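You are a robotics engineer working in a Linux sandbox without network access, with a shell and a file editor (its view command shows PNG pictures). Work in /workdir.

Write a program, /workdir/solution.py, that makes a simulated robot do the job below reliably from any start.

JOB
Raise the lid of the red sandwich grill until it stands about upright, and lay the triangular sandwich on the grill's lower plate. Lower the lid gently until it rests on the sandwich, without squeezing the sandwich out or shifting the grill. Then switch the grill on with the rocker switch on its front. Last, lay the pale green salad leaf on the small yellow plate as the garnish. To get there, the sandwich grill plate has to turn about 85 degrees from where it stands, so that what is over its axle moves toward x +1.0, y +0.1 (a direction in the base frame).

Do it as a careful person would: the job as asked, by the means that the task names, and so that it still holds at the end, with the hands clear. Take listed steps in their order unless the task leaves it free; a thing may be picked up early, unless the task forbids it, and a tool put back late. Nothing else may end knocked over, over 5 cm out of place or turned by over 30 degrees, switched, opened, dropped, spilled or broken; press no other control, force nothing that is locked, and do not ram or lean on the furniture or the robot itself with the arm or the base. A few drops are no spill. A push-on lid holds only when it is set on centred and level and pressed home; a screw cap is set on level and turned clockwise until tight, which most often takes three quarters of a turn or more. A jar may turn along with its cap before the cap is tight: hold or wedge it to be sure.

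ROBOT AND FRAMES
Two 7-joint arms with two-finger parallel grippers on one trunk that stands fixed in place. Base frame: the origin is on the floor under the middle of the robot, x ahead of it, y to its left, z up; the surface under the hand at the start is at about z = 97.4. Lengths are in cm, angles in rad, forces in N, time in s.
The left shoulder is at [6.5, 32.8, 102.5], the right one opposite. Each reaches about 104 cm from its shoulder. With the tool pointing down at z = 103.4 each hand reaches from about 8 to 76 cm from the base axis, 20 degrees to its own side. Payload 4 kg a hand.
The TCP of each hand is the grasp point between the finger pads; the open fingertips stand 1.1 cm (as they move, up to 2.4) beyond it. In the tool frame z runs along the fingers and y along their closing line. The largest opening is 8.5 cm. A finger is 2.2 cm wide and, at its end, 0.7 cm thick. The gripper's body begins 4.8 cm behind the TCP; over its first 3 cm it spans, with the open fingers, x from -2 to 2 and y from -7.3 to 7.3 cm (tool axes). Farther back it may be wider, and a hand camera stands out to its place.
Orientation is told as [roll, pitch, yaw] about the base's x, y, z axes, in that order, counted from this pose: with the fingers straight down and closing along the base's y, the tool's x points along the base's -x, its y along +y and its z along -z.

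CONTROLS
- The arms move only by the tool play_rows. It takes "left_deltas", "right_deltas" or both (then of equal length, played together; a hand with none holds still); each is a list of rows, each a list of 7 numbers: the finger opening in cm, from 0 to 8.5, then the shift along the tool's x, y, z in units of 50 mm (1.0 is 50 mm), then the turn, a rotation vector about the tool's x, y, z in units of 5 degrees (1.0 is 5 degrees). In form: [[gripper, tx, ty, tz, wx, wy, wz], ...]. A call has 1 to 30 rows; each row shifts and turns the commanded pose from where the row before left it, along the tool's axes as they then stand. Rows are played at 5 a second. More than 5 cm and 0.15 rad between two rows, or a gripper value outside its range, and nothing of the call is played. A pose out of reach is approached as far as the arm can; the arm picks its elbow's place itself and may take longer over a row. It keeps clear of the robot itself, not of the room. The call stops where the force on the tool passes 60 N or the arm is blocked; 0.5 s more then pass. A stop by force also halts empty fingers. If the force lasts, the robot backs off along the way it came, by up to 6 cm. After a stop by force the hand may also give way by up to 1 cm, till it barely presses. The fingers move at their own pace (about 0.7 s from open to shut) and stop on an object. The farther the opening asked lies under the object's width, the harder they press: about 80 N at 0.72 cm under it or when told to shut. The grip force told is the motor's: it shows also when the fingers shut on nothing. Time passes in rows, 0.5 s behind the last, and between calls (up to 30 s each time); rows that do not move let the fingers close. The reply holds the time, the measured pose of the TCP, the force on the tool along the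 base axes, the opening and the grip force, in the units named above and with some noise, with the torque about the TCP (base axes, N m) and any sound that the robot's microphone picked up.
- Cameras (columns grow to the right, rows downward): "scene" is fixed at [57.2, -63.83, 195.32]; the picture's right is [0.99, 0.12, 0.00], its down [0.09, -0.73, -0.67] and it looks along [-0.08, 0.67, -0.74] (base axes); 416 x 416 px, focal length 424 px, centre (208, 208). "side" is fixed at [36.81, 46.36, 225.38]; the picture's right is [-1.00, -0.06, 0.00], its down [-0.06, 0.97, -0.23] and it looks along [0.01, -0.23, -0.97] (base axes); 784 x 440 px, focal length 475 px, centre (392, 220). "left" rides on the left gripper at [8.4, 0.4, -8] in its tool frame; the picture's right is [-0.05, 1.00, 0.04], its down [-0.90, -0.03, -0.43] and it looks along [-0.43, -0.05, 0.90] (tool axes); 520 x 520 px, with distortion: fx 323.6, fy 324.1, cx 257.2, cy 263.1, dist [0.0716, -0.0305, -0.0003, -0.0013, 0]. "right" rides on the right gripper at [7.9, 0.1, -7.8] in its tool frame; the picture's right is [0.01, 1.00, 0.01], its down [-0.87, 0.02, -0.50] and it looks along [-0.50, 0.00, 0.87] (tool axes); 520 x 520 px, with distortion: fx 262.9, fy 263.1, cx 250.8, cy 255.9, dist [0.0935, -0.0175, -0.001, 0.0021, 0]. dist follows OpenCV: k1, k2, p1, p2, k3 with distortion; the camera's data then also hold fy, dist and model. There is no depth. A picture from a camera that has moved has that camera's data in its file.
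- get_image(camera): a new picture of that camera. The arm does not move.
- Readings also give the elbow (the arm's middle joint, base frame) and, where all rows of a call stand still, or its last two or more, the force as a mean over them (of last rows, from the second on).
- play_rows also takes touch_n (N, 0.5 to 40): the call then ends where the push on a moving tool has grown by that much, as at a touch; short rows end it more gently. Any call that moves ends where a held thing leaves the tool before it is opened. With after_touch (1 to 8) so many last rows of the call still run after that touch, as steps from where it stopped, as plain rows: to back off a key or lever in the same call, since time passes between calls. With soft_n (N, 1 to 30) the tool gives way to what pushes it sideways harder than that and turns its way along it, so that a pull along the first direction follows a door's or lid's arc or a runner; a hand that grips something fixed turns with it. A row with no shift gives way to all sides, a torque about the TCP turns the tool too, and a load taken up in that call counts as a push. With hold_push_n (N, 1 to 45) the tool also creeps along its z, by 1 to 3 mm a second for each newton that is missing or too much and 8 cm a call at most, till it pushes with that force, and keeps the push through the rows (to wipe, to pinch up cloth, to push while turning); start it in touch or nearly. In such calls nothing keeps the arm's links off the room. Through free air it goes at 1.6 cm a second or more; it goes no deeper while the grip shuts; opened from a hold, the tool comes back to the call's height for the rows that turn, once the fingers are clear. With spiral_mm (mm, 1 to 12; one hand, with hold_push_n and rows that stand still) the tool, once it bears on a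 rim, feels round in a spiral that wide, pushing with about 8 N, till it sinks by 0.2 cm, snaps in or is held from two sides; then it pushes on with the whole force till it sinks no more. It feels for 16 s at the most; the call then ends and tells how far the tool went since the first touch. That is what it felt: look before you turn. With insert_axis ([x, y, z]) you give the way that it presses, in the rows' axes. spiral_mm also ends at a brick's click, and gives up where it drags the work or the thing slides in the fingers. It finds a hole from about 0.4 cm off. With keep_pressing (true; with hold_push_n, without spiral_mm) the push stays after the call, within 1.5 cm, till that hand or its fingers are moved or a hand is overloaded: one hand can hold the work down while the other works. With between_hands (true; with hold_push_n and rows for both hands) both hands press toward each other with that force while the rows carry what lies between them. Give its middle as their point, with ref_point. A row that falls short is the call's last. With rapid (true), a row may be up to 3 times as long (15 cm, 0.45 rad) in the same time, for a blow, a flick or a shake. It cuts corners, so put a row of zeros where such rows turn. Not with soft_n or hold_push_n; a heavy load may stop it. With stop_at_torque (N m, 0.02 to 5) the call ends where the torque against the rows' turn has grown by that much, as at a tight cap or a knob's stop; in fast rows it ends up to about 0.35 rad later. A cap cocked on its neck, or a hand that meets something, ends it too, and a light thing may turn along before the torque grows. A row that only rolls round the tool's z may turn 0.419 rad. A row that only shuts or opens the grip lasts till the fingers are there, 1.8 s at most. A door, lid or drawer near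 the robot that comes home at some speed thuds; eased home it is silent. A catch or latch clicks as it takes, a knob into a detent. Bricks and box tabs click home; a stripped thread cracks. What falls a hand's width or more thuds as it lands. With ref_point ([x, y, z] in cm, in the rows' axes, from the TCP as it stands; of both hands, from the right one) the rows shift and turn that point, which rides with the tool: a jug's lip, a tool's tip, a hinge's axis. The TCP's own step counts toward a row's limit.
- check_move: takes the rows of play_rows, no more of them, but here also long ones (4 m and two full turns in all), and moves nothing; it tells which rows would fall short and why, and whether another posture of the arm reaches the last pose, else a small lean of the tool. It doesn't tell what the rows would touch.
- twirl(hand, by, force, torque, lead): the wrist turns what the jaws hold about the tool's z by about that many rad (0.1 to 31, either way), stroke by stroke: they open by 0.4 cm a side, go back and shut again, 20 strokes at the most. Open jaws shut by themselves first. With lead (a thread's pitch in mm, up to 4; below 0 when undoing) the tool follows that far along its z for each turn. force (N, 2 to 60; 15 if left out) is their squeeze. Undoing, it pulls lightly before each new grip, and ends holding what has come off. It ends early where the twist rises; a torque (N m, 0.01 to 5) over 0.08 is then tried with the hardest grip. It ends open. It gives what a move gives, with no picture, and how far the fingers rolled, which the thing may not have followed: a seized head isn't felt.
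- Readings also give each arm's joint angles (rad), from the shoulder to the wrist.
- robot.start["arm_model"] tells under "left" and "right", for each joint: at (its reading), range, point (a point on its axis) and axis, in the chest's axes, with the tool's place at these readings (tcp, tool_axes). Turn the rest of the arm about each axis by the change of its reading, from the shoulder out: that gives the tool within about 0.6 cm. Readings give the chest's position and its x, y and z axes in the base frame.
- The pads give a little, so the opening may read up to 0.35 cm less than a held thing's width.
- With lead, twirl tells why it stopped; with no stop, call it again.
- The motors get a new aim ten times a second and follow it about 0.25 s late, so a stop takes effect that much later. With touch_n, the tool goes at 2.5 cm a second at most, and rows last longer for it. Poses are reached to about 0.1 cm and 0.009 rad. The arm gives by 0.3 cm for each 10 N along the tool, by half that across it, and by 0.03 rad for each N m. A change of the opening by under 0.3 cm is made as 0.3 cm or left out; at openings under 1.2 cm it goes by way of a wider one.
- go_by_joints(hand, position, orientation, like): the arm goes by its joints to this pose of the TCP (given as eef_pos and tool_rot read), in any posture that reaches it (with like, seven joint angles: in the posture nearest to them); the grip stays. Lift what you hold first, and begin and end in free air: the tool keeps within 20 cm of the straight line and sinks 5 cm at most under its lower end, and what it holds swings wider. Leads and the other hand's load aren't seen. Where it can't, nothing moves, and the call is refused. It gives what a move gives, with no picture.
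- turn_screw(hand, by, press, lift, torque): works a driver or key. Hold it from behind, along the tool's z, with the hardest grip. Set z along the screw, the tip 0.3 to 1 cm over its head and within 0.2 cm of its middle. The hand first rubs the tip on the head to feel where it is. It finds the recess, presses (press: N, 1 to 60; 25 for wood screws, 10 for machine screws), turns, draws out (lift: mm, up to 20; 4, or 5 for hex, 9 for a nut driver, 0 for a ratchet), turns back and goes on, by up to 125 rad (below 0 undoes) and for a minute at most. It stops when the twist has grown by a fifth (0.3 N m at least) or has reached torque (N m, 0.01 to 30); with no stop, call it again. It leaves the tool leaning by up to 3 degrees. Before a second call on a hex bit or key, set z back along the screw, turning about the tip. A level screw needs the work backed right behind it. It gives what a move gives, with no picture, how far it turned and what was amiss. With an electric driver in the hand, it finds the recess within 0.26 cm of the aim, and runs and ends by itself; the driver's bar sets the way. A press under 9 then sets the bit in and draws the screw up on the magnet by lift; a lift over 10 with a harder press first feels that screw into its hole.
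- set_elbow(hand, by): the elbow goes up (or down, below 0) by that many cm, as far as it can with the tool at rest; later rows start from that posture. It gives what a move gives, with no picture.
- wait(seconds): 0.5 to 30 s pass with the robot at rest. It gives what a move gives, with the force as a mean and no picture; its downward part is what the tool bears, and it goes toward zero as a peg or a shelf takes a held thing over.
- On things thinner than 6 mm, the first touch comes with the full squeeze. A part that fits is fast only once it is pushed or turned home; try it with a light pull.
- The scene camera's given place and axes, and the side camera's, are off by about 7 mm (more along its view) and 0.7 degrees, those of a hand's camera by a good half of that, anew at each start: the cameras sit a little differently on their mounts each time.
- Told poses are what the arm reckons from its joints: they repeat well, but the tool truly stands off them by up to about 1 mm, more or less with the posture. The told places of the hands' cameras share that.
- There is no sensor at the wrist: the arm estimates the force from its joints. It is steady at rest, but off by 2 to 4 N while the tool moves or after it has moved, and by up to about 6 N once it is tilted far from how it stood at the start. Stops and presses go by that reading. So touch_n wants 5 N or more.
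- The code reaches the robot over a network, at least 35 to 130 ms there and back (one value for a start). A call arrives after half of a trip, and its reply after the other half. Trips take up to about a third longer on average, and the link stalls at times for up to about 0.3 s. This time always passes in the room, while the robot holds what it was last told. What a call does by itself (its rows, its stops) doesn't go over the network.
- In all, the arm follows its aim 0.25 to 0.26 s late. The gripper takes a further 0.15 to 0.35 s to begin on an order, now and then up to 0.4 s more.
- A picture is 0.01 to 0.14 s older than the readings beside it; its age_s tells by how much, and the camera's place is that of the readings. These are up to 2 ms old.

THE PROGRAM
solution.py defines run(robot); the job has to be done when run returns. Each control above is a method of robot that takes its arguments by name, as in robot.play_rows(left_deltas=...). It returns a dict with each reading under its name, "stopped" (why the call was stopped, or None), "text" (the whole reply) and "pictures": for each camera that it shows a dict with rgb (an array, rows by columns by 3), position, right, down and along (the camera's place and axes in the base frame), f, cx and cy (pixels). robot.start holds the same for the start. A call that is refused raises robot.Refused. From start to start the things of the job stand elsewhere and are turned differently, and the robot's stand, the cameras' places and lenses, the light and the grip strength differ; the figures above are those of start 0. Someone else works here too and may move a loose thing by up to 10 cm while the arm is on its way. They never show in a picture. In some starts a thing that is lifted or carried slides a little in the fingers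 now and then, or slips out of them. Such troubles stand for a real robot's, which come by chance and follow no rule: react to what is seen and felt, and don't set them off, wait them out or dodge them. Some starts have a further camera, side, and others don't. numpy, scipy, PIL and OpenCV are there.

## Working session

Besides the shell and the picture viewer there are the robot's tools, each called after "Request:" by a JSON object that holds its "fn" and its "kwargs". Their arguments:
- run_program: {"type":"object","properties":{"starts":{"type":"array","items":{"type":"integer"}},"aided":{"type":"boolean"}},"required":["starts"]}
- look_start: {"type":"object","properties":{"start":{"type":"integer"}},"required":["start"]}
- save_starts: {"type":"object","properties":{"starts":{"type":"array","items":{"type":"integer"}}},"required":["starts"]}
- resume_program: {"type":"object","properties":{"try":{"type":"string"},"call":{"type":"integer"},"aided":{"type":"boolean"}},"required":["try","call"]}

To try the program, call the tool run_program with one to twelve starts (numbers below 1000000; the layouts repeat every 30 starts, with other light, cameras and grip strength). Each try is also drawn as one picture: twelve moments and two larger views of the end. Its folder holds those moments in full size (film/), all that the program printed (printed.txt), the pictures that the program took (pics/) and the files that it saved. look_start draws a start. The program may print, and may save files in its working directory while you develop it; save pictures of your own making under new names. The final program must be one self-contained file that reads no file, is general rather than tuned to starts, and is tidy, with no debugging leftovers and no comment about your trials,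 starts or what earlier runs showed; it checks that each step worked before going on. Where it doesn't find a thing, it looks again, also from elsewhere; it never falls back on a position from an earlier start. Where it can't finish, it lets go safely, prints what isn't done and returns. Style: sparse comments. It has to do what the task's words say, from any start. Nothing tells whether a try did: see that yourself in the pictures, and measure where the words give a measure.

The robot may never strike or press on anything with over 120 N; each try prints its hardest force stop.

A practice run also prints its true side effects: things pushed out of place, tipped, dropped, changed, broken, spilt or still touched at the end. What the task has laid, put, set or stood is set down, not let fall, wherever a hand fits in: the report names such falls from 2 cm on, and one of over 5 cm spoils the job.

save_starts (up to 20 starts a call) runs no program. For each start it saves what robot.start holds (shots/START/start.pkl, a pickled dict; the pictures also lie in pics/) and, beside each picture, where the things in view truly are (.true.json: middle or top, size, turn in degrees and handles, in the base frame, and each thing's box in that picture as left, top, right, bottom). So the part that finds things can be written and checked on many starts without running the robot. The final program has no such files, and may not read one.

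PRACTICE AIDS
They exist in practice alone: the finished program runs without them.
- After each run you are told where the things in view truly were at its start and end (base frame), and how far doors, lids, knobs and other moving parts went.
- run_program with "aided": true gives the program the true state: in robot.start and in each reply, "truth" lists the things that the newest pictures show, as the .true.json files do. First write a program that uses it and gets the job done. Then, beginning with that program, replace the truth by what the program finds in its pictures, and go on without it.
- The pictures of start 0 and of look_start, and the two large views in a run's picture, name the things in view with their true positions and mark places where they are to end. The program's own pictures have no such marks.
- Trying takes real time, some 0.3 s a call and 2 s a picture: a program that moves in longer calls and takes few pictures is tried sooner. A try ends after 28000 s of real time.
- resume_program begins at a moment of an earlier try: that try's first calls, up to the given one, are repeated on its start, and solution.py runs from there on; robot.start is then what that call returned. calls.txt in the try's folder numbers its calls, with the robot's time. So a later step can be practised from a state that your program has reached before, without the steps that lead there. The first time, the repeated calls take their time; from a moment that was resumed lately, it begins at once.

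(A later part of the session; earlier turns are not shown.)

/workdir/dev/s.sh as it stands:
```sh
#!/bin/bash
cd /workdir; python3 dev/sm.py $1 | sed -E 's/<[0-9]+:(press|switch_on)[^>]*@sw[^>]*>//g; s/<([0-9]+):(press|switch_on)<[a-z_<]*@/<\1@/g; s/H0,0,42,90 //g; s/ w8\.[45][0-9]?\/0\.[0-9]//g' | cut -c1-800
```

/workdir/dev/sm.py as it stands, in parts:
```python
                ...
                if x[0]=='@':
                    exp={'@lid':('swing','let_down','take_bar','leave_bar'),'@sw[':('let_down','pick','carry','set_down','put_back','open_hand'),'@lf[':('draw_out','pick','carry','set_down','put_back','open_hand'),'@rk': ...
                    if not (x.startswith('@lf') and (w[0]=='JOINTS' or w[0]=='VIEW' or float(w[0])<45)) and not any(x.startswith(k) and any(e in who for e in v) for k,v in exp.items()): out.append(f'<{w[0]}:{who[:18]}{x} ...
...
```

Request:
{"fn": "run_program", "kwargs": {"starts": [97,100,101,102,103,104,105,106,107,108,109,110], "aided": true}}

```text
start 97: the program ran to its end; ended at 255 s after 134 calls; force stops 0; side effects: none; picture: runs/040_start97/film.png
truly, at the start (base frame, cm): sandwich grill plate middle [66.1, 9.9, 93.9], turned to -0.0 degrees (shut 0.0, open 100.0); sandwich middle [46.1, 45.3, 87.3], turned -126.0 degrees; sandwich grill switch middle [54.8, 0.3, 87.8], turned to -7.0 degrees (shut -7.0, open 7.0); endive leaf middle [46.2, 12.5, 85.8], turned 123.0 degrees; used plate middle [39.7, -19.5, 86.0], turned -84.0 degrees; toaster oven temperature dial middle [58.5, 40.4, 103.2], turned to 0.0 degrees (shut 0.0, open 270.0); rice cup middle [44.1, -34.1, 89.2], turned -113.0 degrees; toaster oven timer dial middle [58.5, 40.4, 93.9], turned to 0.0 degrees (shut 0.0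, open 270.0); rice cooker heat dial middle [53.6, -25.1, 90.0], turned to 210.0 degrees (shut 210.0, open 0.0); popping corn cup middle [52.4, -41.7, 89.2], turned -37.0 degrees; rice cooker lid middle [65.8, -25.8, 105.4], turned -93.0 degrees; rice cooker middle [65.8, -25.8, 94.1], turned -93.0 degrees; bread roll middle [44.0, 61.5, 87.3]; toaster oven door middle [61.1, 61.0, 98.6], turned to -0.0 degrees (shut 0.0, open 88.0); popcorn bowl middle [52.9, -64.4, 89.2], turned -109.0 degrees; can cupboard drawer middle [53.3, 26.2, 71.5], slid to -0.0 (shut 0.0, open 38.4)
truly, at the end (base frame, cm): sandwich grill plate middle [66.8, 9.9, 96.5], turned to 11.7 degrees (shut 0.0, open 100.0); sandwich middle [65.8, 11.1, 92.4]; sandwich grill switch middle [54.8, 0.3, 87.7], turned to 7.0 degrees (shut -7.0, open 7.0); endive leaf middle [39.7, -19.4, 86.4], turned -43.0 degrees; used plate middle [39.7, -19.5, 86.0], turned -84.0 degrees; toaster oven temperature dial middle [58.5, 40.4, 103.2], turned to 0.0 degrees (shut 0.0, open 270.0); rice cooker lid middle [65.8, -25.8, 105.4], turned -93.0 degrees; rice cup middle [44.1, -34.1, 89.2], turned -113.0 degrees; rice cooker heat dial middle [53.6, -25.1, 90.0], turned to 210.0 degrees (shut 210.0, open 0.0); toaster oven timer dial middle [58.5, 40.4, 93.9], turned to 0.0 degrees (shut 0.0, open 270.0); popping corn cup middle [52.4, -41.7, 89.2], turned -37.0 degrees; rice cooker middle [65.8, -25.8, 94.1], turned -93.0 degrees; grocery carton middle [69.6, -7.6, 142.0], turned -90.0 degrees
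truly, parts that move: sandwich grill plate turns from 0 (shut) to 100 (open) degrees: -0 at the start, -0 to 100 on the way, 11.7 at the end; sandwich grill switch turns from -7 (shut) to 7 (open) degrees: -7 at the start, -7 to 7 on the way, 7 at the end; toaster oven temperature dial turns from 0 (shut) to 270 (open) degrees: 0 at the start, 0 to 0 on the way, 0 at the end; toaster oven timer dial turns from 0 (shut) to 270 (open) degrees: 0 at the start, 0 to 0 on the way, 0 at the end; rice cooker heat dial turns from 210 (shut) to 0 (open) degrees: 210 at the start, 210 to 210 on the way, 210 at the end; toaster oven door turns from 0 (shut) to 88 (open) degrees: -0 at the start, -0 to -0 on the way, -0 at the end; can cupboard drawer slides from 0 (shut) to 384 (open) mm: -0 at the start, -0 to -0 on the way, -0 at the end

start 100: the program ran to its end; ended at 244 s after 133 calls; force stops 0; side effects: none; picture: runs/040_start100/film.png
truly, at the start (base frame, cm): sandwich grill plate middle [67.9, 7.8, 93.6], turned to -0.0 degrees (shut 0.0, open 100.0); sandwich middle [52.9, 34.7, 87.0], turned -123.0 degrees; sandwich grill switch middle [57.5, -2.7, 87.5], turned to -7.0 degrees (shut -7.0, open 7.0); endive leaf middle [43.2, 0.5, 85.5], turned -149.0 degrees; used plate middle [42.9, -18.6, 85.8], turned 55.0 degrees; toaster oven temperature dial middle [58.1, 37.4, 102.9], turned to 0.0 degrees (shut 0.0, open 270.0); rice cup middle [42.3, -38.3, 88.9], turned -130.0 degrees; toaster oven timer dial middle [58.1, 37.4, 93.7], turned to 0.0 degrees (shut 0.0, open 270.0); rice cooker heat dial middle [58.2, -27.9, 89.8], turned to 210.0 degrees (shut 210.0, open 0.0); rice cooker lid middle [70.4, -27.7, 105.0], turned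 -89.0 degrees; toaster oven door middle [59.1, 58.0, 98.3], turned to -0.0 degrees (shut 0.0, open 88.0); popping corn cup middle [63.8, -46.8, 88.9], turned -140.0 degrees; rice cooker middle [70.4, -27.7, 93.8], turned -89.0 degrees; bread roll middle [47.4, 66.8, 87.1]
truly, at the end (base frame, cm): sandwich grill plate middle [68.6, 7.8, 96.2], turned to 11.6 degrees (shut 0.0, open 100.0); sandwich middle [66.8, 9.0, 92.2]; sandwich grill switch middle [57.5, -2.7, 87.5], turned to 7.0 degrees (shut -7.0, open 7.0); endive leaf middle [43.0, -18.8, 86.2], turned -150.0 degrees; used plate middle [42.9, -18.6, 85.8], turned 55.0 degrees; toaster oven temperature dial middle [58.1, 37.4, 102.9], turned to 0.0 degrees (shut 0.0, open 270.0); rice cup middle [42.3, -38.3, 88.9], turned -130.0 degrees; toaster oven timer dial middle [58.1, 37.4, 93.7], turned to 0.0 degrees (shut 0.0, open 270.0); rice cooker lid middle [70.4, -27.7, 105.0], turned -89.0 degrees; rice cooker heat dial middle [58.2, -27.9, 89.8], turned to 210.0 degrees (shut 210.0, open 0.0); toaster oven door middle [59.1, 58.0, 98.3], turned to -0.0 degrees (shut 0.0, open 88.0); rice cooker middle [70.4, -27.7, 93.8], turned -89.0 degrees; grocery carton middle [72.8, -9.4, 141.4], turned -86.0 degrees
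truly, parts that move: sandwich grill plate turns from 0 (shut) to 100 (open) degrees: -0 at the start, -0 to 100 on the way, 11.6 at the end; sandwich grill switch turns from -7 (shut) to 7 (open) degrees: -7 at the start, -7 to 7 on the way, 7 at the end; toaster oven temperature dial turns from 0 (shut) to 270 (open) degrees: 0 at the start, 0 to 0 on the way, 0 at the end; toaster oven timer dial turns from 0 (shut) to 270 (open) degrees: 0 at the start, 0 to 0 on the way, 0 at the end; rice cooker heat dial turns from 210 (shut) to 0 (open) degrees: 210 at the start, 210 to 210 on the way, 210 at the end; toaster oven door turns from 0 (shut) to 88 (open) degrees: -0 at the start, -0 to -0 on the way, -0 at the end; can cupboard drawer slides from 0 (shut) to 381 (open) mm: 0 at the start, 0 to 0 on the way, 0 at the end

start 101: the program ran to its end; ended at 230 s after 135 calls; force stops 0; side effects: none; picture: runs/040_start101/film.png
truly, at the start (base frame, cm): sandwich grill plate middle [64.2, 15.8, 106.3], turned to -0.0 degrees (shut 0.0, open 100.0); sandwich middle [31.6, 32.0, 98.9], turned 11.0 degrees; sandwich grill switch middle [53.6, 2.9, 99.5], turned to -7.0 degrees (shut -7.0, open 7.0); endive leaf middle [31.8, -0.7, 97.2], turned -17.0 degrees; used plate middle [43.4, -16.9, 97.6], turned -76.0 degrees; rice cup middle [50.8, -39.1, 101.0], turned -82.0 degrees; toaster oven temperature dial middle [50.0, 47.9, 116.8], turned to 0.0 degrees (shut 0.0, open 270.0); toaster oven timer dial middle [50.0, 47.9, 106.4], turned to 0.0 degrees (shut 0.0, open 270.0); rice cooker heat dial middle [57.1, -25.3, 102.0], turned to 210.0 degrees (shut 210.0, open 0.0); can cupboard drawer middle [47.0, 31.3, 81.3], slid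 to 0.0 (shut 0.0, open 43.0); popping corn cup middle [59.8, -54.5, 101.0], turned -39.0 degrees; rice cooker lid middle [70.7, -23.8, 119.2], turned -84.0 degrees; rice cooker middle [70.7, -23.8, 106.6], turned -84.0 degrees; sandwich grill middle [66.6, 16.0, 100.1], turned -84.0 degrees; bread roll middle [34.7, 69.7, 99.0]; toaster oven door middle [49.0, 71.2, 111.7], turned to -0.0 degrees (shut 0.0, open 88.0)
truly, at the end (base frame, cm): sandwich grill plate middle [65.0, 15.8, 109.4], turned to 12.2 degrees (shut 0.0, open 100.0); sandwich middle [62.6, 16.7, 104.8]; sandwich grill switch middle [53.6, 2.9, 99.4], turned to 7.0 degrees (shut -7.0, open 7.0); endive leaf middle [43.4, -16.7, 98.0], turned -30.0 degrees; used plate middle [43.4, -16.9, 97.6], turned -76.0 degrees; toaster oven temperature dial middle [50.0, 47.9, 116.8], turned to 0.0 degrees (shut 0.0, open 270.0); toaster oven timer dial middle [50.0, 47.9, 106.4], turned to 0.0 degrees (shut 0.0, open 270.0); rice cup middle [50.8, -39.1, 101.0], turned -82.0 degrees; rice cooker heat dial middle [57.1, -25.3, 102.0], turned to 210.0 degrees (shut 210.0, open 0.0); rice cooker lid middle [70.7, -23.8, 119.2], turned -84.0 degrees; rice cooker middle [70.7, -23.8, 106.6], turned -84.0 degrees; sandwich grill middle [66.6, 16.0, 100.1], turned -84.0 degrees; popping corn cup middle [59.8, -54.5, 101.0], turned -39.0 degrees; can cupboard drawer middle [47.0, 31.3, 81.3], slid to 0.0 (shut 0.0, open 43.0); toaster oven door middle [49.0, 71.2, 111.7], turned to -0.0 degrees (shut 0.0, open 88.0)
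truly, parts that move: sandwich grill plate turns from 0 (shut) to 100 (open) degrees: -0 at the start, -0 to 100 on the way, 12.2 at the end; sandwich grill switch turns from -7 (shut) to 7 (open) degrees: -7 at the start, -7 to 7 on the way, 7 at the end; toaster oven temperature dial turns from 0 (shut) to 270 (open) degrees: 0 at the start, 0 to 0 on the way, 0 at the end; toaster oven timer dial turns from 0 (shut) to 270 (open) degrees: 0 at the start, 0 to 0 on the way, 0 at the end; rice cooker heat dial turns from 210 (shut) to 0 (open) degrees: 210 at the start, 210 to 210 on the way, 210 at the end; can cupboard drawer slides from 0 (shut) to 430 (open) mm: 0 at the start, 0 to 0 on the way, 0 at the end; toaster oven door turns from 0 (shut) to 88 (open) degrees: -0 at the start, -0 to -0 on the way, -0 at the end

start 102: the program ran to its end; ended at 242 s after 130 calls; force stops 0; side effects: none; picture: runs/040_start102/film.png
truly, at the start (base frame, cm): sandwich grill plate middle [64.6, 18.7, 97.4], turned to -0.0 degrees (shut 0.0, open 100.0); sandwich middle [44.6, 38.6, 90.5], turned 99.0 degrees; sandwich grill switch middle [54.2, 7.4, 91.0], turned to -7.0 degrees (shut -7.0, open 7.0); endive leaf middle [39.3, 16.4, 89.0], turned 154.0 degrees; used plate middle [42.5, -18.0, 89.3], turned -75.0 degrees; rice cup middle [44.9, -35.9, 92.5], turned -118.0 degrees; toaster oven temperature dial middle [53.0, 49.0, 107.0], turned to 0.0 degrees (shut 0.0, open 270.0); toaster oven timer dial middle [53.0, 49.0, 97.4], turned to 0.0 degrees (shut 0.0, open 270.0); popping corn cup middle [54.3, -36.2, 92.5], turned -92.0 degrees; rice cooker heat dial middle [56.1, -18.8, 93.4], turned to 210.0 degrees (shut 210.0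, open 0.0); rice cooker lid middle [68.7, -18.0, 109.2], turned -87.0 degrees; sandwich grill middle [66.8, 18.9, 91.6], turned -87.0 degrees; popcorn bowl middle [57.8, -59.2, 92.4], turned -35.0 degrees; rice cooker middle [68.7, -18.0, 97.6], turned -87.0 degrees; can cupboard drawer middle [49.4, 33.9, 74.3], slid to 0.0 (shut 0.0, open 39.6); toaster oven door middle [53.1, 70.5, 102.3], turned to -0.0 degrees (shut 0.0, open 88.0)
truly, at the end (base frame, cm): sandwich grill plate middle [65.3, 18.8, 100.2], turned to 12.0 degrees (shut 0.0, open 100.0); sandwich middle [64.2, 19.9, 95.8]; sandwich grill switch middle [54.2, 7.4, 91.0], turned to 7.0 degrees (shut -7.0, open 7.0); endive leaf middle [42.5, -18.5, 89.7], turned -174.0 degrees; used plate middle [42.5, -18.0, 89.3], turned -75.0 degrees; toaster oven temperature dial middle [53.0, 49.0, 107.0], turned to 0.0 degrees (shut 0.0, open 270.0); rice cup middle [44.9, -35.9, 92.5], turned -118.0 degrees; toaster oven timer dial middle [53.0, 49.0, 97.4], turned to 0.0 degrees (shut 0.0, open 270.0); popping corn cup middle [54.3, -36.2, 92.5], turned -92.0 degrees; rice cooker heat dial middle [56.1, -18.8, 93.4], turned to 210.0 degrees (shut 210.0, open 0.0); rice cooker lid middle [68.7, -18.0, 109.2], turned -87.0 degrees; rice cooker middle [68.7, -18.0, 97.6], turned -87.0 degrees; sandwich grill middle [66.8, 18.9, 91.6], turned -87.0 degrees
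truly, parts that move: sandwich grill plate turns from 0 (shut) to 100 (open) degrees: -0 at the start, -0 to 100 on the way, 12 at the end; sandwich grill switch turns from -7 (shut) to 7 (open) degrees: -7 at the start, -7 to 7 on the way, 7 at the end; toaster oven temperature dial turns from 0 (shut) to 270 (open) degrees: 0 at the start, 0 to 0 on the way, 0 at the end; toaster oven timer dial turns from 0 (shut) to 270 (open) degrees: 0 at the start, 0 to 0 on the way, 0 at the end; rice cooker heat dial turns from 210 (shut) to 0 (open) degrees: 210 at the start, 210 to 210 on the way, 210 at the end; can cupboard drawer slides from 0 (shut) to 396 (open) mm: 0 at the start, 0 to 0 on the way, 0 at the end; toaster oven door turns from 0 (shut) to 88 (open) degrees: -0 at the start, -0 to -0 on the way, -0 at the end

start 103: the program ran to its end; ended at 297 s after 194 calls; force stops 0; side effects: none; picture: runs/040_start103/film.png
truly, at the start (base frame, cm): sandwich grill plate middle [67.5, 5.8, 103.9], turned to -0.0 degrees (shut 0.0, open 100.0); sandwich middle [45.6, 12.7, 96.7], turned 67.0 degrees; sandwich grill switch middle [55.2, -5.0, 97.2], turned to -7.0 degrees (shut -7.0, open 7.0); endive leaf middle [40.2, -3.1, 95.0], turned -94.0 degrees; used plate middle [43.8, -25.0, 95.3], turned 13.0 degrees; rice cup middle [37.3, -44.7, 98.7], turned -33.0 degrees; rice cooker heat dial middle [54.3, -32.9, 99.7], turned to 210.0 degrees (shut 210.0, open 0.0); toaster oven temperature dial middle [58.6, 39.2, 114.2], turned to 0.0 degrees (shut 0.0, open 270.0); toaster oven timer dial middle [58.6, 39.2, 104.0], turned to 0.0 degrees (shut 0.0, open 270.0); rice cooker lid middle [67.8, -33.5, 116.6], turned -93.0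 degrees; rice cooker middle [67.8, -33.5, 104.2], turned -93.0 degrees; popping corn cup middle [49.4, -60.0, 98.7], turned -146.0 degrees; bread roll middle [50.5, 60.8, 96.8]; toaster oven door middle [61.1, 61.9, 109.2], turned to -0.0 degrees (shut 0.0, open 88.0); can cupboard drawer middle [53.2, 23.6, 79.3], slid to 0.0 (shut 0.0, open 42.2)
truly, at the end (base frame, cm): sandwich grill plate middle [68.3, 5.8, 107.0], turned to 12.5 degrees (shut 0.0, open 100.0); sandwich middle [67.4, 4.6, 102.3]; sandwich grill switch middle [55.2, -5.0, 97.2], turned to 7.0 degrees (shut -7.0, open 7.0); endive leaf middle [44.0, -24.6, 95.8], turned 19.0 degrees; used plate middle [43.8, -25.0, 95.3], turned 13.0 degrees; toaster oven temperature dial middle [58.6, 39.2, 114.2], turned to 0.0 degrees (shut 0.0, open 270.0); rice cooker heat dial middle [54.3, -32.9, 99.7], turned to 210.0 degrees (shut 210.0, open 0.0); rice cup middle [37.3, -44.7, 98.7], turned -33.0 degrees; toaster oven timer dial middle [58.6, 39.2, 104.0], turned to 0.0 degrees (shut 0.0, open 270.0); rice cooker lid middle [67.8, -33.5, 116.6], turned -93.0 degrees; rice cooker middle [67.8, -33.5, 104.2], turned -93.0 degrees; popping corn cup middle [49.4, -60.0, 98.7], turned -146.0 degrees; toaster oven door middle [61.1, 61.9, 109.2], turned to -0.0 degrees (shut 0.0, open 88.0); bread roll middle [50.4, 60.6, 97.1], turned -114.0 degrees
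truly, parts that move: sandwich grill plate turns from 0 (shut) to 100 (open) degrees: -0 at the start, -0 to 100 on the way, 12.5 at the end; sandwich grill switch turns from -7 (shut) to 7 (open) degrees: -7 at the start, -7 to 7 on the way, 7 at the end; rice cooker heat dial turns from 210 (shut) to 0 (open) degrees: 210 at the start, 210 to 210 on the way, 210 at the end; toaster oven temperature dial turns from 0 (shut) to 270 (open) degrees: 0 at the start, 0 to 0 on the way, 0 at the end; toaster oven timer dial turns from 0 (shut) to 270 (open) degrees: 0 at the start, 0 to 0 on the way, 0 at the end; toaster oven door turns from 0 (shut) to 88 (open) degrees: -0 at the start, -0 to -0 on the way, -0 at the end; can cupboard drawer slides from 0 (shut) to 422 (open) mm: 0 at the start, 0 to 0 on the way, 0 at the end

start 104: the program ran to its end; ended at 217 s after 129 calls; force stops 0; side effects: none; picture: runs/040_start104/film.png
truly, at the start (base frame, cm): sandwich grill plate middle [62.3, 7.4, 105.0], turned to -0.0 degrees (shut 0.0, open 100.0); sandwich middle [44.4, 33.7, 97.7], turned -109.0 degrees; endive leaf middle [33.5, 12.5, 96.0], turned -52.0 degrees; used plate middle [38.3, -23.4, 96.3], turned -179.0 degrees; toaster oven temperature dial middle [52.1, 40.5, 115.3], turned to 0.0 degrees (shut 0.0, open 270.0); toaster oven timer dial middle [52.1, 40.5, 105.1], turned to 0.0 degrees (shut 0.0, open 270.0); rice cooker heat dial middle [50.6, -31.9, 100.8], turned to 210.0 degrees (shut 210.0, open 0.0); rice cup middle [33.1, -44.6, 99.8], turned -80.0 degrees; rice cooker lid middle [64.1, -32.0, 117.7], turned -90.0 degrees; rice cooker middle [64.1, -32.0, 105.2], turned -90.0 degrees; popping corn cup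 middle [45.3, -58.0, 99.8], turned -113.0 degrees; toaster oven door middle [53.7, 63.2, 110.2], turned to -0.0 degrees (shut 0.0, open 88.0); can cupboard drawer middle [47.3, 24.6, 80.4], slid to 0.0 (shut 0.0, open 42.2); sandwich grill middle [64.7, 7.4, 98.9], turned -90.0 degrees
truly, at the end (base frame, cm): sandwich grill plate middle [63.1, 7.4, 108.0], turned to 12.2 degrees (shut 0.0, open 100.0); sandwich middle [60.8, 8.2, 103.5]; sandwich grill switch middle [50.4, -3.9, 98.2], turned to 7.0 degrees (shut -7.0, open 7.0); endive leaf middle [38.4, -23.4, 96.8], turned -53.0 degrees; used plate middle [38.3, -23.4, 96.3], turned -179.0 degrees; toaster oven temperature dial middle [52.1, 40.5, 115.3], turned to 0.0 degrees (shut 0.0, open 270.0); toaster oven timer dial middle [52.1, 40.5, 105.1], turned to 0.0 degrees (shut 0.0, open 270.0); rice cooker heat dial middle [50.6, -31.9, 100.8], turned to 210.0 degrees (shut 210.0, open 0.0); rice cooker lid middle [64.1, -32.0, 117.7], turned -90.0 degrees; rice cup middle [33.1, -44.6, 99.8], turned -80.0 degrees; rice cooker middle [64.1, -32.0, 105.2], turned -90.0 degrees; popping corn cup middle [45.3, -58.0, 99.8], turned -113.0 degrees; toaster oven door middle [53.7, 63.2, 110.2], turned to -0.0 degrees (shut 0.0, open 88.0); sandwich grill middle [64.7, 7.4, 98.9], turned -90.0 degrees; can cupboard drawer middle [47.3, 24.6, 80.4], slid to 0.0 (shut 0.0, open 42.2)
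truly, parts that move: sandwich grill plate turns from 0 (shut) to 100 (open) degrees: -0 at the start, -0 to 100 on the way, 12.2 at the end; toaster oven temperature dial turns from 0 (shut) to 270 (open) degrees: 0 at the start, 0 to 0 on the way, 0 at the end; toaster oven timer dial turns from 0 (shut) to 270 (open) degrees: 0 at the start, 0 to 0 on the way, 0 at the end; rice cooker heat dial turns from 210 (shut) to 0 (open) degrees: 210 at the start, 210 to 210 on the way, 210 at the end; toaster oven door turns from 0 (shut) to 88 (open) degrees: -0 at the start, -0 to -0 on the way, -0 at the end; can cupboard drawer slides from 0 (shut) to 422 (open) mm: 0 at the start, 0 to 0 on the way, 0 at the end; sandwich grill switch turns from -7 (shut) to 7 (open) degrees: -7 at the start, -7 to 7 on the way, 7 at the end

start 105: the program ran to its end; ended at 247 s after 135 calls; force stops 0; side effects: none; picture: runs/040_start105/film.png
truly, at the start (base frame, cm): sandwich grill plate middle [62.7, 12.7, 97.0], turned to -0.0 degrees (shut 0.0, open 100.0); sandwich middle [34.1, 38.8, 90.3], turned -106.0 degrees; endive leaf middle [33.4, 0.8, 88.8], turned 3.0 degrees; used plate middle [45.2, -17.0, 89.1], turned -151.0 degrees; toaster oven temperature dial middle [49.6, 41.8, 106.5], turned to 0.0 degrees (shut 0.0, open 270.0); toaster oven timer dial middle [49.6, 41.8, 97.1], turned to 0.0 degrees (shut 0.0, open 270.0); rice cup middle [51.8, -40.2, 92.2], turned -94.0 degrees; rice cooker heat dial middle [56.6, -24.6, 93.1], turned to 210.0 degrees (shut 210.0, open 0.0); toaster oven door middle [48.4, 62.9, 101.9], turned to -0.0 degrees (shut 0.0, open 88.0); rice cooker lid middle [69.0, -23.1, 108.7], turned -83.0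 degrees; bread roll middle [38.7, 59.0, 90.4]; popping corn cup middle [61.6, -45.9, 92.2], turned -132.0 degrees; rice cooker middle [69.0, -23.1, 97.2], turned -83.0 degrees; sandwich grill middle [64.9, 13.0, 91.4], turned -83.0 degrees; can cupboard drawer middle [47.0, 26.7, 74.3], slid to 0.0 (shut 0.0, open 39.0); popcorn bowl middle [60.4, -63.4, 92.0], turned -112.0 degrees
truly, at the end (base frame, cm): sandwich grill plate middle [63.4, 12.8, 99.8], turned to 12.0 degrees (shut 0.0, open 100.0); sandwich middle [62.9, 11.6, 95.5]; sandwich grill switch middle [53.2, 1.0, 90.8], turned to 7.0 degrees (shut -7.0, open 7.0); endive leaf middle [45.0, -16.5, 89.5], turned 3.0 degrees; used plate middle [45.2, -17.0, 89.1], turned -151.0 degrees; toaster oven temperature dial middle [49.6, 41.8, 106.5], turned to 0.0 degrees (shut 0.0, open 270.0); toaster oven timer dial middle [49.6, 41.8, 97.1], turned to 0.0 degrees (shut 0.0, open 270.0); rice cup middle [51.8, -40.2, 92.2], turned -94.0 degrees; rice cooker heat dial middle [56.6, -24.6, 93.1], turned to 210.0 degrees (shut 210.0, open 0.0); rice cooker lid middle [69.0, -23.1, 108.7], turned -83.0 degrees; toaster oven door middle [48.4, 62.9, 101.9], turned to -0.0 degrees (shut 0.0, open 88.0); popping corn cup middle [61.6, -45.9, 92.2], turned -132.0 degrees; rice cooker middle [69.0, -23.1, 97.2], turned -83.0 degrees; bread roll middle [38.8, 58.9, 90.7], turned -70.0 degrees; sandwich grill middle [64.9, 13.0, 91.4], turned -83.0 degrees
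truly, parts that move: sandwich grill plate turns from 0 (shut) to 100 (open) degrees: -0 at the start, -0 to 100 on the way, 12 at the end; toaster oven temperature dial turns from 0 (shut) to 270 (open) degrees: 0 at the start, 0 to 0 on the way, 0 at the end; toaster oven timer dial turns from 0 (shut) to 270 (open) degrees: 0 at the start, 0 to 0 on the way, 0 at the end; rice cooker heat dial turns from 210 (shut) to 0 (open) degrees: 210 at the start, 210 to 210 on the way, 210 at the end; toaster oven door turns from 0 (shut) to 88 (open) degrees: -0 at the start, -0 to -0 on the way, -0 at the end; can cupboard drawer slides from 0 (shut) to 390 (open) mm: 0 at the start, 0 to 0 on the way, 0 at the end; sandwich grill switch turns from -7 (shut) to 7 (open) degrees: -7 at the start, -7 to 7 on the way, 7 at the end

start 106: the program ran to its end; ended at 227 s after 133 calls; force stops 0; side effects: none; picture: runs/040_start106/film.png
truly, at the start (base frame, cm): sandwich grill plate middle [62.0, 9.1, 106.8], turned to -0.0 degrees (shut 0.0, open 100.0); sandwich middle [38.3, 38.2, 99.3], turned 176.0 degrees; sandwich grill switch middle [50.5, -3.2, 99.9], turned to -7.0 degrees (shut -7.0, open 7.0); endive leaf middle [35.5, 0.4, 97.6], turned -31.0 degrees; used plate middle [35.6, -20.3, 98.0], turned 2.0 degrees; toaster oven temperature dial middle [49.7, 42.4, 117.4], turned to 0.0 degrees (shut 0.0, open 270.0); toaster oven timer dial middle [49.7, 42.4, 106.9], turned to 0.0 degrees (shut 0.0, open 270.0); rice cooker heat dial middle [52.4, -31.8, 102.5], turned to 210.0 degrees (shut 210.0, open 0.0); rice cup middle [35.1, -49.5, 101.5], turned -74.0 degrees; rice cooker lid middle [66.2, -31.1, 119.8], turned -87.0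 degrees; rice cooker middle [66.2, -31.1, 107.0], turned -87.0 degrees; bread roll middle [34.5, 62.9, 99.4]; can cupboard drawer middle [45.6, 25.9, 81.6], slid to 0.0 (shut 0.0, open 43.3); toaster oven door middle [50.0, 65.8, 112.2], turned to -0.0 degrees (shut 0.0, open 88.0); sandwich grill middle [64.5, 9.3, 100.5], turned -87.0 degrees
truly, at the end (base frame, cm): sandwich grill plate middle [62.9, 9.2, 110.0], turned to 12.7 degrees (shut 0.0, open 100.0); sandwich middle [61.4, 10.5, 105.2]; sandwich grill switch middle [50.5, -3.1, 99.9], turned to 7.0 degrees (shut -7.0, open 7.0); endive leaf middle [35.4, -19.5, 98.5], turned 28.0 degrees; used plate middle [35.6, -20.3, 98.0], turned 2.0 degrees; toaster oven temperature dial middle [49.7, 42.4, 117.4], turned to 0.0 degrees (shut 0.0, open 270.0); toaster oven timer dial middle [49.7, 42.4, 106.9], turned to 0.0 degrees (shut 0.0, open 270.0); rice cooker heat dial middle [52.4, -31.8, 102.5], turned to 210.0 degrees (shut 210.0, open 0.0); rice cooker lid middle [66.2, -31.1, 119.8], turned -87.0 degrees; rice cup middle [35.1, -49.5, 101.5], turned -74.0 degrees; rice cooker middle [66.2, -31.1, 107.0], turned -87.0 degrees; popping corn cup middle [48.1, -60.8, 101.5], turned -68.0 degrees; toaster oven door middle [50.0, 65.8, 112.2], turned to -0.0 degrees (shut 0.0, open 88.0); sandwich grill middle [64.5, 9.3, 100.5], turned -87.0 degrees; bread roll middle [34.5, 62.8, 99.8], turned -110.0 degrees; can cupboard drawer middle [45.6, 25.9, 81.6], slid to 0.0 (shut 0.0, open 43.3)
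truly, parts that move: sandwich grill plate turns from 0 (shut) to 100 (open) degrees: -0 at the start, -0 to 100 on the way, 12.7 at the end; sandwich grill switch turns from -7 (shut) to 7 (open) degrees: -7 at the start, -7 to 7 on the way, 7 at the end; toaster oven temperature dial turns from 0 (shut) to 270 (open) degrees: 0 at the start, 0 to 0 on the way, 0 at the end; toaster oven timer dial turns from 0 (shut) to 270 (open) degrees: 0 at the start, 0 to 0 on the way, 0 at the end; rice cooker heat dial turns from 210 (shut) to 0 (open) degrees: 210 at the start, 210 to 210 on the way, 210 at the end; can cupboard drawer slides from 0 (shut) to 433 (open) mm: 0 at the start, 0 to 0 on the way, 0 at the end; toaster oven door turns from 0 (shut) to 88 (open) degrees: -0 at the start, -0 to -0 on the way, -0 at the end

start 107: the program ran to its end; ended at 231 s after 129 calls; force stops 0; side effects: none; picture: runs/040_start107/film.png
truly, at the start (base frame, cm): sandwich grill plate middle [62.2, 14.6, 96.2], turned to -0.0 degrees (shut 0.0, open 100.0); sandwich middle [36.5, 45.6, 89.5], turned -20.0 degrees; endive leaf middle [44.3, 9.3, 87.9], turned 30.0 degrees; used plate middle [42.4, -15.1, 88.2], turned 84.0 degrees; toaster oven temperature dial middle [49.8, 44.2, 105.8], turned to 0.0 degrees (shut 0.0, open 270.0); toaster oven timer dial middle [49.8, 44.2, 96.3], turned to 0.0 degrees (shut 0.0, open 270.0); rice cup middle [46.9, -39.9, 91.4], turned -61.0 degrees; rice cooker heat dial middle [54.9, -22.8, 92.3], turned to 210.0 degrees (shut 210.0, open 0.0); rice cooker lid middle [67.4, -21.6, 108.0], turned -85.0 degrees; popping corn cup middle [62.1, -45.0, 91.4], turned -45.0 degrees; toaster oven door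 middle [49.3, 65.4, 101.1], turned to -0.0 degrees (shut 0.0, open 88.0); bread roll middle [32.7, 61.9, 89.6]; rice cooker middle [67.4, -21.6, 96.4], turned -85.0 degrees; sandwich grill middle [64.4, 14.8, 90.5], turned -85.0 degrees; can cupboard drawer middle [46.8, 29.1, 73.4], slid to 0.0 (shut 0.0, open 39.2); popcorn bowl middle [57.7, -63.8, 91.2], turned -101.0 degrees
truly, at the end (base frame, cm): sandwich grill plate middle [63.3, 14.9, 99.0], turned to 12.0 degrees (shut 0.0, open 100.0); sandwich middle [62.3, 13.4, 94.7]; sandwich grill switch middle [52.3, 3.5, 89.9], turned to 7.0 degrees (shut -7.0, open 7.0); endive leaf middle [42.2, -14.8, 88.6], turned 31.0 degrees; used plate middle [42.4, -15.1, 88.2], turned 84.0 degrees; toaster oven temperature dial middle [49.8, 44.2, 105.8], turned to 0.0 degrees (shut 0.0, open 270.0); toaster oven timer dial middle [49.8, 44.2, 96.3], turned to 0.0 degrees (shut 0.0, open 270.0); rice cup middle [46.9, -39.9, 91.4], turned -61.0 degrees; rice cooker lid middle [67.4, -21.6, 108.0], turned -85.0 degrees; rice cooker heat dial middle [54.9, -22.8, 92.3], turned to 210.0 degrees (shut 210.0, open 0.0); rice cooker middle [67.4, -21.6, 96.4], turned -85.0 degrees; popping corn cup middle [62.1, -45.0, 91.4], turned -45.0 degrees; toaster oven door middle [49.3, 65.4, 101.1], turned to -0.0 degrees (shut 0.0, open 88.0); sandwich grill middle [64.7, 15.0, 90.5], turned -86.0 degrees
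truly, parts that move: sandwich grill plate turns from 0 (shut) to 100 (open) degrees: -0 at the start, -0 to 100 on the way, 12 at the end; toaster oven temperature dial turns from 0 (shut) to 270 (open) degrees: 0 at the start, 0 to 0 on the way, 0 at the end; toaster oven timer dial turns from 0 (shut) to 270 (open) degrees: 0 at the start, 0 to 0 on the way, 0 at the end; rice cooker heat dial turns from 210 (shut) to 0 (open) degrees: 210 at the start, 210 to 210 on the way, 210 at the end; toaster oven door turns from 0 (shut) to 88 (open) degrees: -0 at the start, -0 to -0 on the way, -0 at the end; can cupboard drawer slides from 0 (shut) to 392 (open) mm: 0 at the start, 0 to 0 on the way, 0 at the end; sandwich grill switch turns from -7 (shut) to 7 (open) degrees: -7 at the start, -7 to 7 on the way, 7 at the end

start 108: the program ran to its end; ended at 248 s after 134 calls; force stops 0; side effects: none; picture: runs/040_start108/film.png
truly, at the start (base frame, cm): sandwich grill plate middle [62.9, 8.4, 104.6], turned to -0.0 degrees (shut 0.0, open 100.0); sandwich middle [47.1, 40.0, 97.2], turned -158.0 degrees; sandwich grill switch middle [50.6, -2.5, 97.8], turned to -7.0 degrees (shut -7.0, open 7.0); endive leaf middle [32.7, 6.4, 95.6], turned -97.0 degrees; used plate middle [35.7, -25.2, 95.9], turned -156.0 degrees; rice cooker heat dial middle [49.7, -30.5, 100.3], turned to 210.0 degrees (shut 210.0, open 0.0); rice cup middle [40.6, -45.0, 99.3], turned -67.0 degrees; toaster oven temperature dial middle [54.1, 42.0, 114.9], turned to 0.0 degrees (shut 0.0, open 270.0); toaster oven timer dial middle [54.1, 42.0, 104.6], turned to 0.0 degrees (shut 0.0, open 270.0); rice cooker lid middle [63.2, -31.2, 117.2], turned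 -93.0 degrees; rice cooker middle [63.2, -31.2, 104.8], turned -93.0 degrees; popping corn cup middle [53.2, -59.4, 99.3], turned -124.0 degrees; can cupboard drawer middle [48.6, 26.2, 79.8], slid to 0.0 (shut 0.0, open 42.4); toaster oven door middle [56.6, 64.7, 109.8], turned to -0.0 degrees (shut 0.0, open 88.0); sandwich grill middle [65.3, 8.3, 98.4], turned -93.0 degrees; bread roll middle [43.8, 72.1, 97.3]
truly, at the end (base frame, cm): sandwich grill plate middle [63.8, 8.4, 107.7], turned to 12.6 degrees (shut 0.0, open 100.0); sandwich middle [62.0, 9.8, 103.0]; sandwich grill switch middle [50.6, -2.5, 97.7], turned to 7.0 degrees (shut -7.0, open 7.0); endive leaf middle [35.5, -24.8, 96.3], turned -23.0 degrees; used plate middle [35.7, -25.2, 95.9], turned -156.0 degrees; toaster oven temperature dial middle [54.1, 42.0, 114.9], turned to 0.0 degrees (shut 0.0, open 270.0); rice cooker heat dial middle [49.7, -30.5, 100.3], turned to 210.0 degrees (shut 210.0, open 0.0); rice cooker lid middle [63.2, -31.2, 117.2], turned -93.0 degrees; toaster oven timer dial middle [54.1, 42.0, 104.6], turned to 0.0 degrees (shut 0.0, open 270.0); rice cup middle [40.6, -45.0, 99.3], turned -67.0 degrees; rice cooker middle [63.2, -31.2, 104.8], turned -93.0 degrees; popping corn cup middle [53.2, -59.4, 99.3], turned -124.0 degrees; toaster oven door middle [56.6, 64.7, 109.8], turned to -0.0 degrees (shut 0.0, open 88.0); sandwich grill middle [65.3, 8.3, 98.4], turned -93.0 degrees; can cupboard drawer middle [48.6, 26.2, 79.8], slid to 0.0 (shut 0.0, open 42.4)
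truly, parts that move: sandwich grill plate turns from 0 (shut) to 100 (open) degrees: -0 at the start, -0 to 100 on the way, 12.6 at the end; sandwich grill switch turns from -7 (shut) to 7 (open) degrees: -7 at the start, -7 to 7 on the way, 7 at the end; rice cooker heat dial turns from 210 (shut) to 0 (open) degrees: 210 at the start, 210 to 210 on the way, 210 at the end; toaster oven temperature dial turns from 0 (shut) to 270 (open) degrees: 0 at the start, 0 to 0 on the way, 0 at the end; toaster oven timer dial turns from 0 (shut) to 270 (open) degrees: 0 at the start, 0 to 0 on the way, 0 at the end; can cupboard drawer slides from 0 (shut) to 424 (open) mm: 0 at the start, 0 to 0 on the way, 0 at the end; toaster oven door turns from 0 (shut) to 88 (open) degrees: -0 at the start, -0 to -0 on the way, -0 at the end

start 109: the program ran to its end; ended at 293 s after 148 calls; force stops 0; side effects: none; picture: runs/040_start109/film.png
truly, at the start (base frame, cm): sandwich grill plate middle [65.6, 9.1, 105.9], turned to -0.0 degrees (shut 0.0, open 100.0); sandwich middle [37.4, 38.6, 98.4], turned 2.0 degrees; sandwich grill switch middle [53.5, -2.6, 99.0], turned to -7.0 degrees (shut -7.0, open 7.0); endive leaf middle [44.8, -3.3, 96.8], turned 129.0 degrees; used plate middle [40.2, -27.6, 97.1], turned -164.0 degrees; rice cup middle [37.6, -45.0, 100.5], turned -91.0 degrees; rice cooker heat dial middle [53.8, -31.2, 101.5], turned to 210.0 degrees (shut 210.0, open 0.0); toaster oven temperature dial middle [55.1, 42.9, 116.4], turned to 0.0 degrees (shut 0.0, open 270.0); toaster oven timer dial middle [55.1, 42.9, 105.9], turned to 0.0 degrees (shut 0.0, open 270.0); rice cooker lid middle [67.6, -31.2, 118.8], turned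 -90.0 degrees; rice cooker middle [67.6, -31.2, 106.1], turned -90.0 degrees; popping corn cup middle [54.3, -60.6, 100.5], turned -43.0 degrees; can cupboard drawer middle [50.2, 26.6, 80.7], slid to 0.0 (shut 0.0, open 43.2); toaster oven door middle [56.7, 66.2, 111.2], turned to -0.0 degrees (shut 0.0, open 88.0); sandwich grill middle [68.0, 9.0, 99.6], turned -90.0 degrees
truly, at the end (base frame, cm): sandwich grill plate middle [66.5, 9.1, 109.1], turned to 12.6 degrees (shut 0.0, open 100.0); sandwich middle [65.0, 7.6, 104.3]; sandwich grill switch middle [53.5, -2.6, 98.9], turned to 7.0 degrees (shut -7.0, open 7.0); endive leaf middle [39.7, -27.9, 97.7], turned -23.0 degrees; used plate middle [40.2, -27.6, 97.1], turned -164.0 degrees; toaster oven temperature dial middle [55.1, 42.9, 116.4], turned to 0.0 degrees (shut 0.0, open 270.0); rice cooker heat dial middle [53.8, -31.2, 101.5], turned to 210.0 degrees (shut 210.0, open 0.0); rice cup middle [37.6, -45.0, 100.5], turned -91.0 degrees; toaster oven timer dial middle [55.1, 42.9, 105.9], turned to 0.0 degrees (shut 0.0, open 270.0); rice cooker lid middle [67.6, -31.2, 118.8], turned -90.0 degrees; rice cooker middle [67.6, -31.2, 106.1], turned -90.0 degrees; popping corn cup middle [54.3, -60.6, 100.5], turned -43.0 degrees; toaster oven door middle [56.7, 66.2, 111.2], turned to -0.0 degrees (shut 0.0, open 88.0); sandwich grill middle [68.0, 9.0, 99.6], turned -90.0 degrees; can cupboard drawer middle [50.2, 26.6, 80.7], slid to 0.0 (shut 0.0, open 43.2)
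truly, parts that move: sandwich grill plate turns from 0 (shut) to 100 (open) degrees: -0 at the start, -0 to 100 on the way, 12.6 at the end; sandwich grill switch turns from -7 (shut) to 7 (open) degrees: -7 at the start, -7 to 7 on the way, 7 at the end; rice cooker heat dial turns from 210 (shut) to 0 (open) degrees: 210 at the start, 210 to 210 on the way, 210 at the end; toaster oven temperature dial turns from 0 (shut) to 270 (open) degrees: 0 at the start, 0 to 0 on the way, 0 at the end; toaster oven timer dial turns from 0 (shut) to 270 (open) degrees: 0 at the start, 0 to 0 on the way, 0 at the end; can cupboard drawer slides from 0 (shut) to 432 (open) mm: 0 at the start, 0 to 0 on the way, 0 at the end; toaster oven door turns from 0 (shut) to 88 (open) degrees: -0 at the start, -0 to -0 on the way, -0 at the end

start 110: the program ran to its end; ended at 240 s after 135 calls; force stops 0; side effects: none; picture: runs/040_start110/film.png
truly, at the start (base frame, cm): sandwich grill plate middle [66.5, 11.3, 105.6], turned to -0.0 degrees (shut 0.0, open 100.0); sandwich middle [45.1, 33.4, 98.3], turned 69.0 degrees; sandwich grill switch middle [54.5, -0.1, 98.8], turned to -7.0 degrees (shut -7.0, open 7.0); endive leaf middle [39.7, 4.9, 96.6], turned -149.0 degrees; used plate middle [38.9, -22.4, 96.9], turned -168.0 degrees; rice cup middle [43.9, -43.3, 100.4], turned -31.0 degrees; rice cooker heat dial middle [54.6, -28.3, 101.3], turned to 210.0 degrees (shut 210.0, open 0.0); toaster oven temperature dial middle [56.4, 44.6, 116.0], turned to 0.0 degrees (shut 0.0, open 270.0); toaster oven timer dial middle [56.4, 44.6, 105.7], turned to 0.0 degrees (shut 0.0, open 270.0); popping corn cup middle [57.4, -48.7, 100.4], turned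 -134.0 degrees; rice cooker lid middle [68.2, -28.4, 118.4], turned -91.0 degrees; rice cooker middle [68.2, -28.4, 105.8], turned -91.0 degrees; can cupboard drawer middle [51.5, 28.7, 80.8], slid to 0.0 (shut 0.0, open 42.6); toaster oven door middle [58.2, 67.6, 110.9], turned to -0.0 degrees (shut 0.0, open 88.0); sandwich grill middle [68.9, 11.2, 99.4], turned -91.0 degrees
truly, at the end (base frame, cm): sandwich grill plate middle [67.4, 11.3, 108.8], turned to 12.8 degrees (shut 0.0, open 100.0); sandwich middle [67.0, 10.3, 104.0]; sandwich grill switch middle [54.5, -0.1, 98.8], turned to 7.0 degrees (shut -7.0, open 7.0); endive leaf middle [38.9, -22.6, 97.4], turned -134.0 degrees; used plate middle [38.9, -22.4, 96.9], turned -168.0 degrees; toaster oven temperature dial middle [56.4, 44.6, 116.0], turned to 0.0 degrees (shut 0.0, open 270.0); rice cup middle [43.9, -43.3, 100.4], turned -31.0 degrees; rice cooker heat dial middle [54.6, -28.3, 101.3], turned to 210.0 degrees (shut 210.0, open 0.0); toaster oven timer dial middle [56.4, 44.6, 105.7], turned to 0.0 degrees (shut 0.0, open 270.0); rice cooker lid middle [68.2, -28.4, 118.4], turned -91.0 degrees; popping corn cup middle [57.4, -48.7, 100.4], turned -134.0 degrees; rice cooker middle [68.2, -28.4, 105.8], turned -91.0 degrees; sandwich grill middle [68.9, 11.2, 99.4], turned -91.0 degrees; can cupboard drawer middle [51.5, 28.7, 80.8], slid to 0.0 (shut 0.0, open 42.6); toaster oven door middle [58.2, 67.6, 110.9], turned to -0.0 degrees (shut 0.0, open 88.0)
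truly, parts that move: sandwich grill plate turns from 0 (shut) to 100 (open) degrees: -0 at the start, -0 to 100 on the way, 12.8 at the end; sandwich grill switch turns from -7 (shut) to 7 (open) degrees: -7 at the start, -7 to 7 on the way, 7 at the end; rice cooker heat dial turns from 210 (shut) to 0 (open) degrees: 210 at the start, 210 to 210 on the way, 210 at the end; toaster oven temperature dial turns from 0 (shut) to 270 (open) degrees: 0 at the start, 0 to 0 on the way, 0 at the end; toaster oven timer dial turns from 0 (shut) to 270 (open) degrees: 0 at the start, 0 to 0 on the way, 0 at the end; can cupboard drawer slides from 0 (shut) to 426 (open) mm: 0 at the start, 0 to 0 on the way, 0 at the end; toaster oven door turns from 0 (shut) to 88 (open) degrees: -0 at the start, -0 to -0 on the way, -0 at the end
```

```bash
cd /workdir; sed -i "s/'@lf\[':('draw_out','pick',/'@lf[':('draw_out','pinch','pick',/" dev/sm.py; dev/s.sh 040 | sed -E 's/g\[[^]]*\] yaw\S+ k\S+//'
```

```text
040_start100  m0.99 top97 bar0.8[0.5,1.5] sa:t30h57w57 w5.92/3.2 top66 bar0.7[-0.1,1.6] L42 pr:t50h71w174 PT13 L220 J le:t10h-59w121 
    F ['14@122:swing<let_', '13@183:press<swit', '11@184:press<swit'] qmax [2.6 1.  2.5 2.1 2.4 1.7 2. ] q6min 0.5
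040_start101  m0.99 top97 bar0.7[0.7,1.4] J sa:t20h-169w191 w6.84/2.7 top66 bar0.6[-0.2,1.0] L35 pr:t45h66w179 PT1 L236 le:t10h63w243 
    F ['8@60:swing<rais', '8@45:swing<rais', '7@128:swing<let_'] qmax [2.3 0.7 2.5 2.  2.  1.7 1.9] q6min 0.0
040_start102  m0.98 H0,0,28,90 top97 bar0.7[0.6,1.3] sa:t20h-81w99 w6.2/3.6 H0,0,28,90 top66 bar0.2[-0.2,0.9] no-pl L48 pr:t50h68w175 PT7 L247 le:t10h111w291 
    F ['8@51:swing<rais', '7@172:feel_count', '7@48:swing<rais'] qmax [0.8 1.1 1.7 2.1 2.5 1.6 2.3] q6min -0.1
040_start103  m0.98 top97 bar0.6[0.2,1.1] sa:t20h67w247 w6.68/3.1 J top66 bar0.7[-0.1,1.2] L45 pr:t45h58w170 PT11 L244 le:t30h-4w176 
   !212 r grip<pinch_leaf<pick<garni SHORT stopped in row 2 (right hand): the held thing left the tool @lf[42.1,-5.8,95.0](-83.0,
    NOTHELD le:t30h7w187 
   !238 r pinch_leaf<pick<garnish<_r SHORT stopped in row 1 (right hand): the held thing left the tool @lf[42.4,-5.7,95.1](-58.0,
    
   !243 r lift<pick<garnish<_run_cod SHORT stopped in row 3 (right hand): the held thing left the tool @lf[41.9,-5.2,95.0](-60.0,
    NOTHELD <254:grip<garnish<_run_@lf[39.7,-2.8,95.0](-20.0,0)> <257:travel<look<find<g@lf[39.1,-2.5,95.0](-9.0,0)> <258:travel<look<find<g@lf[38.8,-2.4,95.0](-6.0,0)> le:t0h0w264 le:t0h0w283 
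   !274 r grip<pinch_leaf<pick<garni SHORT stopped in row 3 (right hand): the held thing left the tool @lf[37.1,-1.8,95.3](23.0,1
    
    F ['12@184:press<swit', '10@183:press<swit', '10@185:press<swit'] qmax [2.3 0.9 2.5 2.1 1.9 1.6 2. ] q6min 0.3
040_start104  m0.99 top97 bar0.2[-0.4,0.6] J sa:t20h71w71 w6.44/4.2 top66 bar0.3[-0.9,0.8] L70 pr:t45h60w172 PT3 L255 le:t10h38w218 
   !196 r grip<pinch_leaf<pick<garni SHORT stopped in row 2 (right hand): the held thing left the tool
    
    F ['10@119:swing<let_', '9@121:swing<let_', '7@46:swing<rais'] qmax [2.1 0.7 2.4 2.1 1.9 1.6 1.7] q6min 0.0
040_start105 no-sa  m0.99 top97 bar0.4[0.2,0.9] J sa:t20h-106w254 w6.05/3.7 top66 bar0.5[-0.5,1.3] L41 pr:t45h62w178 PT6 L202 J le:t10h93w273 
    F ['12@134:swing<let_', '11@46:swing<rais', '10@48:swing<rais'] qmax [2.4 0.9 2.6 2.1 2.3 1.6 2.1] q6min -0.2
040_start106 no-sa  m0.98 top97 bar0.7[0.6,1.1] J sa:t20h-4w176 w6.88/3.5 top66 bar0.3[-0.3,1.2] L33 pr:t45h58w174 PT2 L192 le:t10h118w298 
   !205 r grip<pinch_leaf<pick<garni SHORT stopped in row 1 (right hand): the held thing left the tool @lf[31.1,1.3,98.0](28.0,0)
    
    F ['9@124:swing<let_', '8@127:grip<let_d', '8@46:swing<rais'] qmax [2.2 0.7 2.4 2.2 1.8 1.6 2. ] q6min 0.1
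040_start107 no-sa  m0.99 H0,0,35,90 <50:swing<raise_lid<_r@grocerycarton[68.5,-2.6,145.0](-82.0,0)> <52:swing<raise_lid<_r@grocerycarton[75.0,-2.0,145.0](-84.0,0)> <61:swing<raise_lid<_r@grocerycarton[68.5,-2.6,145.0](-82.0,0)> top97 <70:leave_bar<raise_li@grocerycarton[75.0,-2.0,145.0](-84.0,0)> bar0.5[-0.1,0.7] sa:t20h-20w160 w6.03/3.6 H0,0,35,90 <114:take_bar<lower_lid@grocerycarton[68.5,-2.6,145.0](-82.0,0)> <122:swing<let_down<low@grocerycarton[75.0,-2.0,145.0](-84.0,0)> top66 bar0.7[-0.6,1.0] L61 pr:t45h65w177 PT3 L229 le:t10h-60w300 <199:travel<pick<garnis@lid14.6> <199:travel<pick<garnis@gr[64.7,15.0,90.5](-86.0,0)> <202:pick<garnish<_run_@lid11.8> <212:lift<pick<garnish<@lid12.6> <215:travel<carry<serve@lid12.0> 
    F ['9@122:swing<let_', '8@118:swing<let_', '8@120:swing<let_'] qmax [2.1 0.8 2.8 2.3 2.4 1.5 2.1] q6min -0.0
040_start108 no-sa  m0.99 top97 bar0.7[0.7,1.3] J sa:t40h22w202 w6.71/3.5 J top66 bar0.3[-0.3,0.8] L67 pr:t45h62w170 PT5 L237 le:t10h-113w247 
    F ['10@61:swing<rais', '9@45:swing<rais', '9@47:swing<rais'] qmax [2.2 0.7 2.5 2.3 2.  1.7 1.7] q6min -0.0
040_start109  m0.99 top97 bar0.7[0.1,1.1] J sa:t20h2w182 w6.57/4.5 top66 bar0.9[-0.6,1.6] L52 pr:t45h60w172 PT4 L218 le:t30h39w39 
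   !213 r pick<garnish<_run_code<_ru SHORT right hand out of reach, approached as far as the arm can: row 17 (row 17: joint 3, 7 at its end (1 is at the shoulder); short by 
    
   !214 r pick<garnish<_run_code<_ru SHORT right hand out of reach, approached as far as the arm can: row 1 (row 1: joint 3, 7 at its end (1 is at the shoulder); short by 0.
    J le:t30h39w39 
    F ['11@127:swing<let_', '8@126:swing<let_', '8@47:swing<rais'] qmax [2.5 0.7 3.1 2.3 1.9 1.6 3.1] q6min 0.1
040_start110  m0.98 top97 bar0.7[0.7,1.5] J sa:t20h69w249 w6.76/3.2 top66 bar0.2[-0.5,0.8] L45 pr:t45h59w172 PT4 L205 J le:t10h-60w120 le:t10h-59w121 
    F ['7@124:swing<let_', '7@48:swing<rais', '7@127:swing<let_'] qmax [2.4 0.8 2.6 2.  2.1 1.7 2.2] q6min 0.0
040_start97 no-sa  m0.99 H0,0,35,90 top97 bar0.6[0.6,1.2] sa:t20h54w234 w5.87/3.5 J H0,0,35,90 top66 bar0.4[-0.2,1.2] L56 pr:t50h62w168 PT6 L236 le:t30h33w33 
   !231 r lift<pick<garnish<_run_cod SHORT stopped in row 1 (right hand): the held thing left the tool @lf[45.8,12.4,86.5](121.0,
    
    F ['11@142:swing<let_', '9@48:swing<rais', '9@140:swing<let_'] qmax [2.3 1.  2.7 2.2 2.5 1.6 2. ] q6min -0.3
```

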